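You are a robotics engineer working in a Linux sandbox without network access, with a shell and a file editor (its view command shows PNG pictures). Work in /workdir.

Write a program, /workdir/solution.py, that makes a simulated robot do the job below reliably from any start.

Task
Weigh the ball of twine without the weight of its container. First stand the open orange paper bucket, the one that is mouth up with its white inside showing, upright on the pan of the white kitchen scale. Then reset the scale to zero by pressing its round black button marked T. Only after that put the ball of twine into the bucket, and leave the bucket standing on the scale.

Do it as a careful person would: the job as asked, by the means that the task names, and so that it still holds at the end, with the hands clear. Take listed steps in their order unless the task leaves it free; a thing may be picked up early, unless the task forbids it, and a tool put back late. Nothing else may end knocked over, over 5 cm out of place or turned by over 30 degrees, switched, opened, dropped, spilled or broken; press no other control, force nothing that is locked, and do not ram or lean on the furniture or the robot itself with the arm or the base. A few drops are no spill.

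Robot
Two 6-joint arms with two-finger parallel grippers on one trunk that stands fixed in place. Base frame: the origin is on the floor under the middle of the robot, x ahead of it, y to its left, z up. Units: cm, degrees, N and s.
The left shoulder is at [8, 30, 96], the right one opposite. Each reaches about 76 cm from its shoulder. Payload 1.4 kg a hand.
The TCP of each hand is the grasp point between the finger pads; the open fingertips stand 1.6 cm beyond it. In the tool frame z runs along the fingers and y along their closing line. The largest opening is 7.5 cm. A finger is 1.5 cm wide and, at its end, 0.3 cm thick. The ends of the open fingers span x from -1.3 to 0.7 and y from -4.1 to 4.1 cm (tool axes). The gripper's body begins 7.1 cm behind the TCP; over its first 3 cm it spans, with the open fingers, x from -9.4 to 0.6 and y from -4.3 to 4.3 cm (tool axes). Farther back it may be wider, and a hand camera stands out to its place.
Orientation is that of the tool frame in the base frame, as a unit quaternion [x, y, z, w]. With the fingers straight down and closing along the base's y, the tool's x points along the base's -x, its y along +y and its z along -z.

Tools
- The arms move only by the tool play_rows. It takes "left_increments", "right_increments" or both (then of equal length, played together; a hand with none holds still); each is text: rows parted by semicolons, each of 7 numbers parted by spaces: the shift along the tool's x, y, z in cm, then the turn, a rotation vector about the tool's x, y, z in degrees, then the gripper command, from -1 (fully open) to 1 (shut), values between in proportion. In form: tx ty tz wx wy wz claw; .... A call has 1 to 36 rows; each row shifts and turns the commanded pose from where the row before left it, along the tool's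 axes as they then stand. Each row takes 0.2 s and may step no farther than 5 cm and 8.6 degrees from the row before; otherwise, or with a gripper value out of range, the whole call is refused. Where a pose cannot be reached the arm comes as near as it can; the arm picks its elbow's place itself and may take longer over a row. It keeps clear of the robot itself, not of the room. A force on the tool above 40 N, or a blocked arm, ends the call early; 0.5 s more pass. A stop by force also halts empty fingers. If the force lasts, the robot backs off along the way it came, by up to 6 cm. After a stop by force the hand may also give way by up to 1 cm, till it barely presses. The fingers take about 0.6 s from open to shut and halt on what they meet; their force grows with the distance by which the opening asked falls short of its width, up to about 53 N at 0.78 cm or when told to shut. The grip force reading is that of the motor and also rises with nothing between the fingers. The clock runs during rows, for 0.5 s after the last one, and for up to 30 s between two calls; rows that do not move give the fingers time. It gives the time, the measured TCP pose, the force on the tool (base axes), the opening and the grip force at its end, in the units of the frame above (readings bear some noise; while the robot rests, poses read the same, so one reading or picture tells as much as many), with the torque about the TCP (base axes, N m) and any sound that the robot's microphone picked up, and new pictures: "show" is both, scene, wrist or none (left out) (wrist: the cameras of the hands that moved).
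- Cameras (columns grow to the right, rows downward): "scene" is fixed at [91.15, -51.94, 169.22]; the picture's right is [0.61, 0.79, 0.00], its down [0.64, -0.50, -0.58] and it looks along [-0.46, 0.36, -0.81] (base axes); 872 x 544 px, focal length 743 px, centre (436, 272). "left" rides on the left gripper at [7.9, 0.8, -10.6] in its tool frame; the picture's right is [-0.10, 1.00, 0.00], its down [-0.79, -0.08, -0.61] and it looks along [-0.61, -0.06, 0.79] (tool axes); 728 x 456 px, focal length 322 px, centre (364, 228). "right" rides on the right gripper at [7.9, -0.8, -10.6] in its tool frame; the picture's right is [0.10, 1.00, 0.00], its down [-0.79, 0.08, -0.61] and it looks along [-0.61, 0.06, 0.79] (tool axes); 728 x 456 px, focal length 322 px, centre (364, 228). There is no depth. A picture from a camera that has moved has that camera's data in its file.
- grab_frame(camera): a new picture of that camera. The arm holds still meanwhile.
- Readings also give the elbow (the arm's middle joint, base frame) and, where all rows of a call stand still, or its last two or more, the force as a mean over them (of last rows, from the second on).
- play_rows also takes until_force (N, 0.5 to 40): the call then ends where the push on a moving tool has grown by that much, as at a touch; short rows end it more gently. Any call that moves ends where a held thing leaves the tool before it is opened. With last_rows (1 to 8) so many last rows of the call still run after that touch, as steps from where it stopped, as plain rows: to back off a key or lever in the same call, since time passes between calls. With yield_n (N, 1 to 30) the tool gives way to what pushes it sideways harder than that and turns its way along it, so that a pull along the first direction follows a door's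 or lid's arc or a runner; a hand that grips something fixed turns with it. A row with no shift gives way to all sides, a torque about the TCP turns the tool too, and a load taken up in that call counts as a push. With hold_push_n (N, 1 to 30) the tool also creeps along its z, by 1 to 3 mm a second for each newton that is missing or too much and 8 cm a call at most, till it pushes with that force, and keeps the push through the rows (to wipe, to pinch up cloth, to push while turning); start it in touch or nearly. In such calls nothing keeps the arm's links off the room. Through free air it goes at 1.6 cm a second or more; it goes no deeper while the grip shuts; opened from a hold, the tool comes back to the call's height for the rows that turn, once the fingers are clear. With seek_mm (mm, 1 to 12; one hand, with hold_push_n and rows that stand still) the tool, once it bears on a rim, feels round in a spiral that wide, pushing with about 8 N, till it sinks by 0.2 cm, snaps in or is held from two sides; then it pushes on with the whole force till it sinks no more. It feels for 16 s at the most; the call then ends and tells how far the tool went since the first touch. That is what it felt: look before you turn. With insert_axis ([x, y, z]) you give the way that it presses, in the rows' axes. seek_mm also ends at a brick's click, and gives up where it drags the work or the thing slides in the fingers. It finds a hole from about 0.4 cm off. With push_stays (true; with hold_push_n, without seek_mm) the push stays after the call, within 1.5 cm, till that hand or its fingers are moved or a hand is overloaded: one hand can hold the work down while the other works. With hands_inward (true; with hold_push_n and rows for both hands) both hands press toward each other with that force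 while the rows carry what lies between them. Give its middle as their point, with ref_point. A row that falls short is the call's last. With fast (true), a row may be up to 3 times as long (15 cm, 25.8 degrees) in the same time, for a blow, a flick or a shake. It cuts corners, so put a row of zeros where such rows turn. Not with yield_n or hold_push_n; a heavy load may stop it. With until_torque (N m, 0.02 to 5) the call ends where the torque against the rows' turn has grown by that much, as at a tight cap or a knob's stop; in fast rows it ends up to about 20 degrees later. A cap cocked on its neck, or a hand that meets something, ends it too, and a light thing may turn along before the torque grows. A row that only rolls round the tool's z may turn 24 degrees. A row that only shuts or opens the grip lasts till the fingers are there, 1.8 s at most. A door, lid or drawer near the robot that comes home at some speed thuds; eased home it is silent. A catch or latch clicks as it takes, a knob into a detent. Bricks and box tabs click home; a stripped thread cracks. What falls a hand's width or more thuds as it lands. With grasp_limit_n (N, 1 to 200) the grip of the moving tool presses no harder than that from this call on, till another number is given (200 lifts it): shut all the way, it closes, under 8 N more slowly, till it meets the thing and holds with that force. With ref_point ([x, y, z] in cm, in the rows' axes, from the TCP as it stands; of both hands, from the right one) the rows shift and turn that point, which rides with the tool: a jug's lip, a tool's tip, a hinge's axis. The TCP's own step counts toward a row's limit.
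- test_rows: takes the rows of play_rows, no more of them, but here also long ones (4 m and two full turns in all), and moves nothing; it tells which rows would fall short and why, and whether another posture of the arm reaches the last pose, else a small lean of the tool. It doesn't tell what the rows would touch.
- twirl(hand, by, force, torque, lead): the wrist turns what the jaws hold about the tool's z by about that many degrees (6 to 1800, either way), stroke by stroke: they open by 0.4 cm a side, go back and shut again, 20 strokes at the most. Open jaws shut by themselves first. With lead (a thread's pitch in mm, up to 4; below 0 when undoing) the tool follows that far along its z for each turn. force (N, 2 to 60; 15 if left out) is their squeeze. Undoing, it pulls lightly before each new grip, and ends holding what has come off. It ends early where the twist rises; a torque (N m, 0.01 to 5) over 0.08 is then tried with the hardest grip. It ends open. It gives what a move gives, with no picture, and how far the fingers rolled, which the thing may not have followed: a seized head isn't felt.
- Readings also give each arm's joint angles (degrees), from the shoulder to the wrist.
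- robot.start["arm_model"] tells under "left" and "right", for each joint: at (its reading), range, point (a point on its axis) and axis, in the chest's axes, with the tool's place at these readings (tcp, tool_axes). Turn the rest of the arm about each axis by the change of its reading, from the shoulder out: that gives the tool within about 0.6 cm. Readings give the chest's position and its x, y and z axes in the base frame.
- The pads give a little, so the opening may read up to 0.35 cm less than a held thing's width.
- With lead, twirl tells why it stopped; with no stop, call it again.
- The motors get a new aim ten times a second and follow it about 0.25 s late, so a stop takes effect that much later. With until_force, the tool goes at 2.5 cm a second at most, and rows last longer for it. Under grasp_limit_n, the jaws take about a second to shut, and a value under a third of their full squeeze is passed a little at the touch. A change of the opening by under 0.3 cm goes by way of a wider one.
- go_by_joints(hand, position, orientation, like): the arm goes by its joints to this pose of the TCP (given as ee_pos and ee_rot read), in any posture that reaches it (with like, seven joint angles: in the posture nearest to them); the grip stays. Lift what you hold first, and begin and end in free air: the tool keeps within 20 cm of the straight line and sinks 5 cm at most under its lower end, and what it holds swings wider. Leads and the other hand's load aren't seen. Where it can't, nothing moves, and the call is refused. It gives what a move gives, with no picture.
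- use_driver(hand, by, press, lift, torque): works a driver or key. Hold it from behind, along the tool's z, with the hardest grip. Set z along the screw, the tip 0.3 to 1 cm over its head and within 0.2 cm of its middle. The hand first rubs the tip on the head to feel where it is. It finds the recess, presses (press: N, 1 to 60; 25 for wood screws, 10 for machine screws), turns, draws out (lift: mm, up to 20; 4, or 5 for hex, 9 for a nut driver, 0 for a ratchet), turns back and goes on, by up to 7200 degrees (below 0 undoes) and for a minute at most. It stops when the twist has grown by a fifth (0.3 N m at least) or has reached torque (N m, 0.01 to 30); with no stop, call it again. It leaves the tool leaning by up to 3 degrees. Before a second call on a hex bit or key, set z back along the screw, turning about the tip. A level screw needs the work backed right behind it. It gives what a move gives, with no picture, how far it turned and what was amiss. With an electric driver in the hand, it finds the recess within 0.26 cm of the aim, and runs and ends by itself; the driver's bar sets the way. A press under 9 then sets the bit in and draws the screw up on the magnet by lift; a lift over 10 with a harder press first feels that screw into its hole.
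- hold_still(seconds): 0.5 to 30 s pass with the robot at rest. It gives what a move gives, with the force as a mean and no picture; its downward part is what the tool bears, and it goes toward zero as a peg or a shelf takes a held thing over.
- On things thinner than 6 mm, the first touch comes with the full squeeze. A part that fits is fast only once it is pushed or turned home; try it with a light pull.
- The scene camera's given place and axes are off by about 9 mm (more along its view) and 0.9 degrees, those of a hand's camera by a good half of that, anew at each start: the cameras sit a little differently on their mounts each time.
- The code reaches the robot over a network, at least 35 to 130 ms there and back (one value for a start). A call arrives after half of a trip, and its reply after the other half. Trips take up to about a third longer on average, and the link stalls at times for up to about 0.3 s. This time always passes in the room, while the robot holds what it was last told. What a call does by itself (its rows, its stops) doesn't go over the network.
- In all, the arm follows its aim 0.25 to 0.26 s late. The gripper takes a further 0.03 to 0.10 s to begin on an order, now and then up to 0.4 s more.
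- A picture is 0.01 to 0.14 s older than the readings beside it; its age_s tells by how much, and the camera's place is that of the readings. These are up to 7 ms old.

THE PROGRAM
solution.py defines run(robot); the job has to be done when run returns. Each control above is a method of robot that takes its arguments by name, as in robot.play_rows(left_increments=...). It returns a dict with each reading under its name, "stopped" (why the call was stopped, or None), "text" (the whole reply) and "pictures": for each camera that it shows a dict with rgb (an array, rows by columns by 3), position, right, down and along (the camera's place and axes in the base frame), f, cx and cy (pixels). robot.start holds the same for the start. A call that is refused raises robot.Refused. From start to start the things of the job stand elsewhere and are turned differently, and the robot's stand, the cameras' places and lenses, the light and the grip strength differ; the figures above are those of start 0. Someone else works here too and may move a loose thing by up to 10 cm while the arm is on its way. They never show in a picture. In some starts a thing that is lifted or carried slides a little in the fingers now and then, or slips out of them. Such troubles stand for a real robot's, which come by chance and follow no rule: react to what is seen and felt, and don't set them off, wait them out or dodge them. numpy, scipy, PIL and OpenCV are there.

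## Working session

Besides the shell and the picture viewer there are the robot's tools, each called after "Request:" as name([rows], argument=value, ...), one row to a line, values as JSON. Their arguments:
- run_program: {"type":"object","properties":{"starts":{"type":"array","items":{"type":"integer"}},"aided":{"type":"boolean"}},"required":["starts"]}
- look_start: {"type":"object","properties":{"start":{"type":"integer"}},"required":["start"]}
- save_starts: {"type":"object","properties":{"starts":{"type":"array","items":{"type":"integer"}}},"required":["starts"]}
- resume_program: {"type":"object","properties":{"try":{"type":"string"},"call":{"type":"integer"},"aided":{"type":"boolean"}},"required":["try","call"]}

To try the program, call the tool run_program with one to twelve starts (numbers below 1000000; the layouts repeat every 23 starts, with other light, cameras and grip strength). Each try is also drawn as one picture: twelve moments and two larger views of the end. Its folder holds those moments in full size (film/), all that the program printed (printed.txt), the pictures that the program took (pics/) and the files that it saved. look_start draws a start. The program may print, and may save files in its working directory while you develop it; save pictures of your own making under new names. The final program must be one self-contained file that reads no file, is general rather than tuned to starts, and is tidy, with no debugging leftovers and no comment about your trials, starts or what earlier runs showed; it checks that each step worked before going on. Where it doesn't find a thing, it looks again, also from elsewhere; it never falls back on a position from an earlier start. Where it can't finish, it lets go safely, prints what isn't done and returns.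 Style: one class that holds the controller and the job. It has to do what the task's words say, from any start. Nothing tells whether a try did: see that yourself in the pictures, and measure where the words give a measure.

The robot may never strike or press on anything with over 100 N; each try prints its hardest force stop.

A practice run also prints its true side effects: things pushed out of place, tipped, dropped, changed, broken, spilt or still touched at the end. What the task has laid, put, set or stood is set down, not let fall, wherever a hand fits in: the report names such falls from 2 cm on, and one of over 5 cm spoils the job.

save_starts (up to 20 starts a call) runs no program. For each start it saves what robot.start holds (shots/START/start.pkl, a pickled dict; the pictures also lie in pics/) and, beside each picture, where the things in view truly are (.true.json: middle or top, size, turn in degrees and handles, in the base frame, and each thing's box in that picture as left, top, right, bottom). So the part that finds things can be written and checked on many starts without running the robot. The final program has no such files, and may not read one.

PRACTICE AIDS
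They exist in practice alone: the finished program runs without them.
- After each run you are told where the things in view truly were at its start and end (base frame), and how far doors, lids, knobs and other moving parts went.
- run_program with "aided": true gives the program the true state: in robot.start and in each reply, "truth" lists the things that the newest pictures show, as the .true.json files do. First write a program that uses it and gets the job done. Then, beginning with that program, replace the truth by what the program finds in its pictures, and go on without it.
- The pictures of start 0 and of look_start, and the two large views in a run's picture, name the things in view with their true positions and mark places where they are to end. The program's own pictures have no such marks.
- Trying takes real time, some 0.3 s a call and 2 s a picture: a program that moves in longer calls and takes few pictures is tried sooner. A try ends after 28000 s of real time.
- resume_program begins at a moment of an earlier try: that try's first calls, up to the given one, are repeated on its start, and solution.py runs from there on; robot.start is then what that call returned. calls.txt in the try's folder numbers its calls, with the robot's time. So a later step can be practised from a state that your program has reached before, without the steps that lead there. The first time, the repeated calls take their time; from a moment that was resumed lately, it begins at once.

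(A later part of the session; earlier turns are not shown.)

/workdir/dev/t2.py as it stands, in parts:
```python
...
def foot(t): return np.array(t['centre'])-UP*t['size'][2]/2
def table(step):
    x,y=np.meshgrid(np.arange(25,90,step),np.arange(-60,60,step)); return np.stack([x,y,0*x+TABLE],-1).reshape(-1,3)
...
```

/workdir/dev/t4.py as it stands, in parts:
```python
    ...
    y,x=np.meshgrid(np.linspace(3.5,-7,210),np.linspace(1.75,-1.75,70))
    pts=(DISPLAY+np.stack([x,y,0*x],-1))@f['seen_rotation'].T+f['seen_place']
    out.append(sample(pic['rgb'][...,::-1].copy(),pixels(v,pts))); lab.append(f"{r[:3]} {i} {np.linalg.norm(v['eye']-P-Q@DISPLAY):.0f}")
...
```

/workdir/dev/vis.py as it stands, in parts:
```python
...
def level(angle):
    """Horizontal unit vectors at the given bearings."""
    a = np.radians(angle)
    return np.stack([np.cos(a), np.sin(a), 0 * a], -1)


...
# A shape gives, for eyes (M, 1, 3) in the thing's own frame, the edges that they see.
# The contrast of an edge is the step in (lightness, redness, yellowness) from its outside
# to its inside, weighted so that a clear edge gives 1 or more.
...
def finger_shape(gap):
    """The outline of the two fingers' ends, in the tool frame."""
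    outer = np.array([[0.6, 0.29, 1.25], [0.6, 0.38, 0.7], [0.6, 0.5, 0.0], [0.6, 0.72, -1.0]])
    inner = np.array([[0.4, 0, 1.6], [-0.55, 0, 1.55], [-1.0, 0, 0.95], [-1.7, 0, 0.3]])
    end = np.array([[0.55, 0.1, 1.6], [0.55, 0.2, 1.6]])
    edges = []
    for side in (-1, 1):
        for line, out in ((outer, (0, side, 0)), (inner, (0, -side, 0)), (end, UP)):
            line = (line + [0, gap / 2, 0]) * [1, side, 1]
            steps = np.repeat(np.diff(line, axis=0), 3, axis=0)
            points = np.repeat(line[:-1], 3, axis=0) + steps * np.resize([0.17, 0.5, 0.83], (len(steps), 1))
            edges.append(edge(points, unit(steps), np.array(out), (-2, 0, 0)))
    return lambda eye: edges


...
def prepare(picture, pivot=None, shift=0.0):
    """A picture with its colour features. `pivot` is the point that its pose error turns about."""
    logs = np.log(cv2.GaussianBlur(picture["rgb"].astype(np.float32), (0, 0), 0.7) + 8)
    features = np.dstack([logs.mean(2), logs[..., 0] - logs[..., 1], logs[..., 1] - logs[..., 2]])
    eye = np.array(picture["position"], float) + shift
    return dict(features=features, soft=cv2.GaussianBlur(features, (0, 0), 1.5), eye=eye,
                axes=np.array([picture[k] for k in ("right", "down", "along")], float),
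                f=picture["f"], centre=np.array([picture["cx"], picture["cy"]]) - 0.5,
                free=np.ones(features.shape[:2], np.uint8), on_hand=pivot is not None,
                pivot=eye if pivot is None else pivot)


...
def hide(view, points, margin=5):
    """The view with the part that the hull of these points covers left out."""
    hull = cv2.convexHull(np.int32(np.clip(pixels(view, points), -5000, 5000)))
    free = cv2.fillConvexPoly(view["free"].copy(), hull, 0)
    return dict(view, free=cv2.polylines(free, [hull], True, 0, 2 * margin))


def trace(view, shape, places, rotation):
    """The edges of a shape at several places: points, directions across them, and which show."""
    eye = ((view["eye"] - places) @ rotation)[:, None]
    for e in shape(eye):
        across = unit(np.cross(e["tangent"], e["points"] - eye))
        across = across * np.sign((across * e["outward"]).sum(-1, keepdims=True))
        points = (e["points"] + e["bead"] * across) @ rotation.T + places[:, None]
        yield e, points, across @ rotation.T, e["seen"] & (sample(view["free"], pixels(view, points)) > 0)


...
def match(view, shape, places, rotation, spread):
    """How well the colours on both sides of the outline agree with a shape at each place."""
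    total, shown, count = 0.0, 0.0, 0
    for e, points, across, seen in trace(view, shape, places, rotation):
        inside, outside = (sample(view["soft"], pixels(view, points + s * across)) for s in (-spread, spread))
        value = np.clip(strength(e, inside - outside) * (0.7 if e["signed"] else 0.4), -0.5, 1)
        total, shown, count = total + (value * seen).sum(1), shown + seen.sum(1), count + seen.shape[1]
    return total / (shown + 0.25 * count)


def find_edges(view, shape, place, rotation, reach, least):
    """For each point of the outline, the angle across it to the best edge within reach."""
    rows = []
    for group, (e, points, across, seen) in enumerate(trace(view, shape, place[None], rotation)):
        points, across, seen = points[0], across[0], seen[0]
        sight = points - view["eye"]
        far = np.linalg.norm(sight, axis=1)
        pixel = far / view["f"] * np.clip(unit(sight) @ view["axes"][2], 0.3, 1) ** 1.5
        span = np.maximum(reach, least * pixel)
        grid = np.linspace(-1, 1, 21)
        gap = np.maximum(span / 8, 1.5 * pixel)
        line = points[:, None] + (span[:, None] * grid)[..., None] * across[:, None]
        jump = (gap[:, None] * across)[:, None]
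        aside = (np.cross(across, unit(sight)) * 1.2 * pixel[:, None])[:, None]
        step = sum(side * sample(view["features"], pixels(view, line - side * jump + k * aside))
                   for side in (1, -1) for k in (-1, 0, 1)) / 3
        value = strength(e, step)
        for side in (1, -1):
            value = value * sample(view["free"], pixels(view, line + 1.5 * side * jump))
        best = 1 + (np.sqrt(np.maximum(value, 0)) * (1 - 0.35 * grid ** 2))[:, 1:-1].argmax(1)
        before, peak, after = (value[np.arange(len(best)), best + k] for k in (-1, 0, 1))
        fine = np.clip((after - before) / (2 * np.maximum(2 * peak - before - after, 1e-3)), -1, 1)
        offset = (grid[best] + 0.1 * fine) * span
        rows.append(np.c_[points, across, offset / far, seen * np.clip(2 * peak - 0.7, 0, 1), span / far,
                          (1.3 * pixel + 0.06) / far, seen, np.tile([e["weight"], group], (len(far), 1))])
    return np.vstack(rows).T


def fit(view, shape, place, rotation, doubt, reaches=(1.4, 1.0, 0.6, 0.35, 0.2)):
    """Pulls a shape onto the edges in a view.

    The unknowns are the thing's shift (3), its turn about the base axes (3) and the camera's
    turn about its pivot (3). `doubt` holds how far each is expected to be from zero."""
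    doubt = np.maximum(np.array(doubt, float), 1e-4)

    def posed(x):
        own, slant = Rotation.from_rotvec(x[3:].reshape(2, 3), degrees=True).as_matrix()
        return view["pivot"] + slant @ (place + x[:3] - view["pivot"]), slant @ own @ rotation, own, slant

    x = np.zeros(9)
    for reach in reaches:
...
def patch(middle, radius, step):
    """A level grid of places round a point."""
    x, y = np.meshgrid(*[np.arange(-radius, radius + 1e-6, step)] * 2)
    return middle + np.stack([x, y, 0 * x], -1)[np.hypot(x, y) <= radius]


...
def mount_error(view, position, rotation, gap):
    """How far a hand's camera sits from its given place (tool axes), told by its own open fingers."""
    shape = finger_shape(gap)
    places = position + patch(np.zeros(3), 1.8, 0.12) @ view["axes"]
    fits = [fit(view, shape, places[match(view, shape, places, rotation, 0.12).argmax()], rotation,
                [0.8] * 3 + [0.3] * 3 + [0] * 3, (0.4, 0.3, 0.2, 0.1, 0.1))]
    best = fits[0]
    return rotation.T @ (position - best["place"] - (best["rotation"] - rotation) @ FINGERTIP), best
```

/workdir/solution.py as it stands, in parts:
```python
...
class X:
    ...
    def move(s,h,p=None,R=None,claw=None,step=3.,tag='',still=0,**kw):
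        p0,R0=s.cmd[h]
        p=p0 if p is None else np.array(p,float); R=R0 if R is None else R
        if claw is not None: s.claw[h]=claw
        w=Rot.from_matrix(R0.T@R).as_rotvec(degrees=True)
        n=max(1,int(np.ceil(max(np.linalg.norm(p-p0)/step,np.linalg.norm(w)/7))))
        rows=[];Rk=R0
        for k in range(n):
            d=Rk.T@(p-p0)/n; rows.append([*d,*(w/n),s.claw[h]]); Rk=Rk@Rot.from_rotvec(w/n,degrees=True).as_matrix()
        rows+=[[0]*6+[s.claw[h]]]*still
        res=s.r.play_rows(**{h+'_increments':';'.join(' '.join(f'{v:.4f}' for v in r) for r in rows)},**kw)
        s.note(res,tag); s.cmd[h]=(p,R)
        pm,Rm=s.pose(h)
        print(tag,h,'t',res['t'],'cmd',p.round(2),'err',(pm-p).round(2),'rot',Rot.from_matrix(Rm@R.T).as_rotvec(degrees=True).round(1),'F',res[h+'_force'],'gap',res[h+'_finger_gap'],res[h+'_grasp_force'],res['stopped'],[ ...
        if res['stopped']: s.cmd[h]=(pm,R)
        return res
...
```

View /workdir/dev/c.jpg

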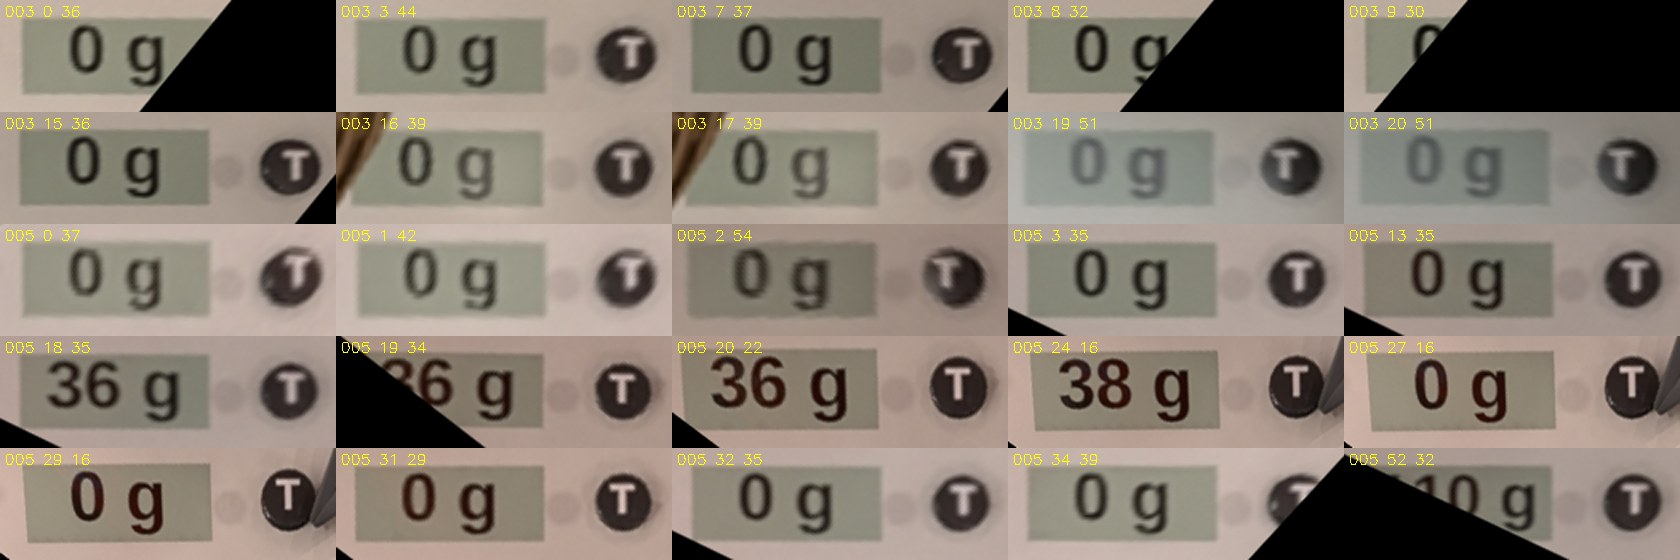

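```bash
cd /workdir/dev && cat e2.py | tail -25 && python3 - <<'EOF'
import pickle
L=pickle.load(open('/workdir/runs/004_start1/log.pkl','rb'))
for i,(tag,d) in enumerate(L):
    if i>=18 and 'left_ee_pos' in d: print(i,tag,d['t'],d['left_ee_pos'],d['left_finger_gap'],d['left_grasp_force'],[(t['centre'],t['tilt']) for t in d.get('truth',[]) if t['name']=='ball of twine'])
print(L[0][1]['arm_model']['right'])
print([k for k in L[5][1]])
EOF
```

```text
    x.grab('right')
    x.move('right',[32,-30,98],ry(-10)@DOWN,tag='away')
    x.move('left',[35,25,92],DOWN,claw=1,tag='pose')
    for t in (0,15,30):
        R=ry(-t)@DOWN; B=ball(x)
        top=B+[0,0,3.6]; p=top-1.6*R[:,2]
        x.move('left',p+[0,0,5],R,claw=1,tag='over')
        x.move('left',p+[0,0,1],R,claw=1,tag='over'); settle(x,'left',p+[0,0,1])
        for k in range(5):
            x.move('left',x.cmd['left'][0]-[0,0,1],tag=f'down{t}',show='wrist' if k==4 else 'none'); print('   tip depth',(top-x.pose('left')[0]-1.6*R[:,2]).round(2))
        ball(x)
        x.move('left',x.cmd['left'][0]+[0,0,1.2],tag='ease')
        x.move('left',claw=-1,still=3,tag='spread')
        x.move('left',x.cmd['left'][0]+[0,0,4],step=1,tag='lift',show='wrist'); ball(x)
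        x.move('left',x.cmd['left'][0]-[0,0,4],step=1,tag='lower')
        x.move('left',claw=1,still=3,tag='shut')
        x.move('left',x.cmd['left'][0]+[0,0,7],step=1,tag='lift',show='wrist'); ball(x)
    R=ry(-15)@DOWN; B=ball(x)
    x.move('left',B+[0,0,9],R,claw=-1,tag='over'); x.move('left',B+[0,0,5.5],tag='over'); settle(x,'left',B+[0,0,5.5])
    for k in range(5):
        x.move('left',x.cmd['left'][0]-[0,0,1.1],tag=f'down',show='wrist' if k in(2,4) else 'none')
    ball(x)
    x.move('left',claw=1,still=3,tag='shut',grasp_limit_n=20)
    x.move('left',x.cmd['left'][0]+[0,0,4],step=1,tag='lift',show='wrist'); ball(x)
    x.save()
18 down0 29.2 [44.87, 26.42, 83.04] 0.02 39.1 [([44.9, 26.3, 78.6], 0)]
19 down0 30.0 [44.98, 26.39, 82.84] 0.02 39.1 [([45.0, 26.3, 78.6], 1)]
20 down0 30.8 [44.98, 26.39, 82.53] 0.02 39.1 [([45.0, 26.3, 78.5], 2)]
21 down0 31.6 [45.03, 26.37, 82.53] 0.02 39.1 [([45.1, 26.3, 78.6], 3)]
22 ease 32.4 [45.04, 26.41, 82.64] 0.02 39.2 [([45.1, 26.3, 78.6], 3)]
23 spread 39.5 [44.86, 26.41, 82.95] 0.46 0.0 [([45.0, 26.4, 78.7], 2)]
24 lift 40.9 [44.48, 26.36, 84.0] 0.47 0.0 [([44.6, 26.5, 79.7], 3)]
25 lower 42.2 [44.92, 26.37, 82.8] 0.49 0.0 [([45.0, 26.4, 78.7], 2)]
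26 shut 43.8 [45.04, 26.29, 82.61] 0.01 45.3 [([45.0, 26.4, 78.6], 2)]
27 lift 45.8 [44.37, 26.41, 86.9] 0.01 45.3 [([44.9, 26.4, 78.6], 0)]
28 over 47.0 [44.36, 26.5, 88.48] 0.01 45.3 [([44.9, 26.4, 78.6], 0)]
29 over 48.0 [44.65, 26.47, 85.39] 0.01 45.5 [([44.9, 26.4, 78.6], 0)]
30 corr 48.7 [44.38, 26.49, 84.67] 0.01 44.9 [([44.9, 26.4, 78.6], 0)]
31 corr 49.5 [44.34, 26.44, 84.49] 0.01 45.0 [([44.9, 26.4, 78.6], 0)]
32 down15 50.3 [44.52, 26.31, 83.75] 0.01 45.8 [([44.9, 26.4, 78.6], 0)]
33 down15 51.0 [44.55, 26.27, 82.72] 0.01 45.5 [([44.9, 26.4, 78.6], 0)]
34 down15 51.8 [44.62, 26.27, 82.42] 0.01 45.0 [([44.9, 26.4, 78.6], 0)]
35 down15 52.6 [44.64, 26.22, 82.35] 0.01 45.3 [([44.9, 26.4, 78.6], 0)]
36 down15 53.3 [44.68, 26.21, 82.28] 0.01 45.0 [([44.9, 26.4, 78.6], 0)]
37 ease 54.1 [44.69, 26.27, 82.36] 0.01 45.3 [([44.9, 26.4, 78.6], 1)]
38 spread 60.7 [44.68, 26.27, 82.51] 0.06 0.1 [([44.9, 26.3, 78.6], 1)]
39 lift 62.1 [43.97, 26.31, 83.48] 0.07 0.0 [([44.0, 26.4, 79.5], 3)]
40 lower 64.1 [44.66, 26.19, 82.41] 0.11 0.0 [([44.9, 26.3, 78.6], 1)]
41 shut 65.5 [44.68, 26.25, 82.4] 0.12 0.0 [([44.9, 26.3, 78.6], 1)]
42 lift 67.4 [44.23, 26.28, 86.77] 0.0 45.4 [([45.1, 26.2, 78.6], 0)]
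43 over 68.6 [44.29, 26.23, 88.43] 0.0 45.1 [([45.1, 26.2, 78.6], 0)]
44 over 69.6 [44.45, 26.1, 85.21] 0.0 45.3 [([45.1, 26.2, 78.6], 0)]
45 corr 70.3 [44.26, 26.12, 84.5] 0.0 46.0 [([45.1, 26.2, 78.6], 0)]
46 corr 71.1 [44.28, 26.21, 84.5] 0.0 45.6 [([45.1, 26.2, 78.6], 0)]
47 down30 71.9 [44.25, 26.19, 83.57] 0.0 45.8 [([45.1, 26.2, 78.6], 0)]
48 down30 72.7 [44.62, 26.23, 82.79] 0.0 45.7 [([45.1, 26.2, 78.6], 0)]
49 down30 73.4 [44.85, 26.19, 82.35] 0.0 45.1 [([45.1, 26.2, 78.6], 0)]
50 down30 74.2 [44.87, 26.23, 82.29] 0.0 45.6 [([45.1, 26.2, 78.6], 0)]
51 down30 75.0 [44.91, 26.22, 82.21] 0.0 45.0 [([45.1, 26.2, 78.6], 0)]
52 ease 75.8 [44.89, 26.15, 82.29] 0.0 45.5 [([45.1, 26.2, 78.6], 0)]
53 spread 82.3 [44.9, 26.16, 82.45] 0.08 0.2 [([45.1, 26.3, 78.6], 1)]
54 lift 84.2 [43.44, 26.34, 83.52] 0.1 0.0 [([43.4, 26.5, 79.6], 3)]
55 lower 85.6 [44.81, 26.16, 82.36] 0.11 0.1 [([45.1, 26.3, 78.6], 1)]
56 shut 87.0 [44.92, 26.23, 82.38] 0.02 45.1 [([45.2, 26.2, 78.6], 1)]
57 lift 89.0 [44.02, 26.4, 86.72] 0.02 45.3 [([45.1, 26.2, 78.6], 0)]
58 over 90.2 [45.0, 26.11, 87.83] 7.51 0.1 [([45.1, 26.2, 78.6], 0)]
59 over 91.1 [45.3, 26.13, 84.73] 7.51 0.2 [([45.1, 26.2, 78.6], 0)]
60 corr 91.9 [45.06, 26.19, 84.11] 7.51 0.1 [([45.1, 26.2, 78.6], 0)]
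61 corr 92.7 [45.09, 26.21, 84.06] 7.51 0.1 [([45.1, 26.2, 78.6], 0)]
62 down 93.4 [44.99, 26.2, 82.86] 7.51 0.1 [([45.1, 26.2, 78.6], 0)]
63 down 94.2 [44.97, 26.2, 81.8] 7.51 0.1 [([45.1, 26.2, 78.6], 0)]
64 down 95.0 [45.03, 26.16, 80.73] 7.51 0.0 [([45.1, 26.2, 78.6], 0)]
65 down 95.8 [45.07, 26.2, 79.67] 7.51 0.0 [([45.1, 26.2, 78.6], 0)]
66 down 96.5 [45.06, 26.16, 78.59] 7.51 0.0 [([45.1, 26.2, 78.6], 0)]
67 shut 98.3 [45.06, 26.11, 78.57] 6.3 13.2 [([45.1, 26.2, 78.6], 0)]
68 lift 100.2 [44.61, 26.29, 81.39] 6.12 15.1 [([44.7, 26.3, 81.3], 2)]
{'at': [0.29, 26.87, 0.0, 93.38, 60.57, 90.37, -0.35], 'range': [[-148.0, 173.0], [-88.0, 118.0], [0.0, 0.0], [2.0, 175.0], [-88.0, 88.0], [2.0, 178.0], [-118.0, 118.0]], 'point': [[6.0, -30.0, -4.09], [8.0, -29.99, 0.0], [8.0, -29.99, 0.0], [19.93, -29.93, 23.55], [44.12, -29.8, 16.39], [47.96, -29.79, 8.93], [43.96, -29.83, 5.46]], 'axis': [[0.0, 0.0, 1.0], [-0.0051, 1.0, 0.0], [0.0, 0.0, 0.0], [-0.0051, 1.0, 0.0], [-0.0051, 1.0, 0.0], [-0.9999, -0.0051, 0.0144], [-0.0144, -0.0065, -0.9999]], 'slides': [False, False, False, False, False, False, False], 'tcp': [39.37, -29.97, -7.57], 'tool_axes': [[-0.9998, -0.0111, 0.0145], [-0.0112, 0.9999, -0.0064], [-0.0144, -0.0065, -0.9999]]}
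['stopped', 'text', 't', 'left_ee_pos', 'left_ee_rot', 'left_force', 'left_mean force', 'left_wrist_torque', 'left_finger_gap', 'left_grasp_force', 'left_joint angles', 'left_elbow', 'right_ee_pos', 'right_ee_rot', 'right_force', 'right_mean force', 'right_wrist_torque', 'right_finger_gap', 'right_grasp_force', 'right_joint angles', 'right_elbow', "left joints allow a turn about the tool's z of", 'chest position', 'chest axes', 'truth', 'pictures']
```

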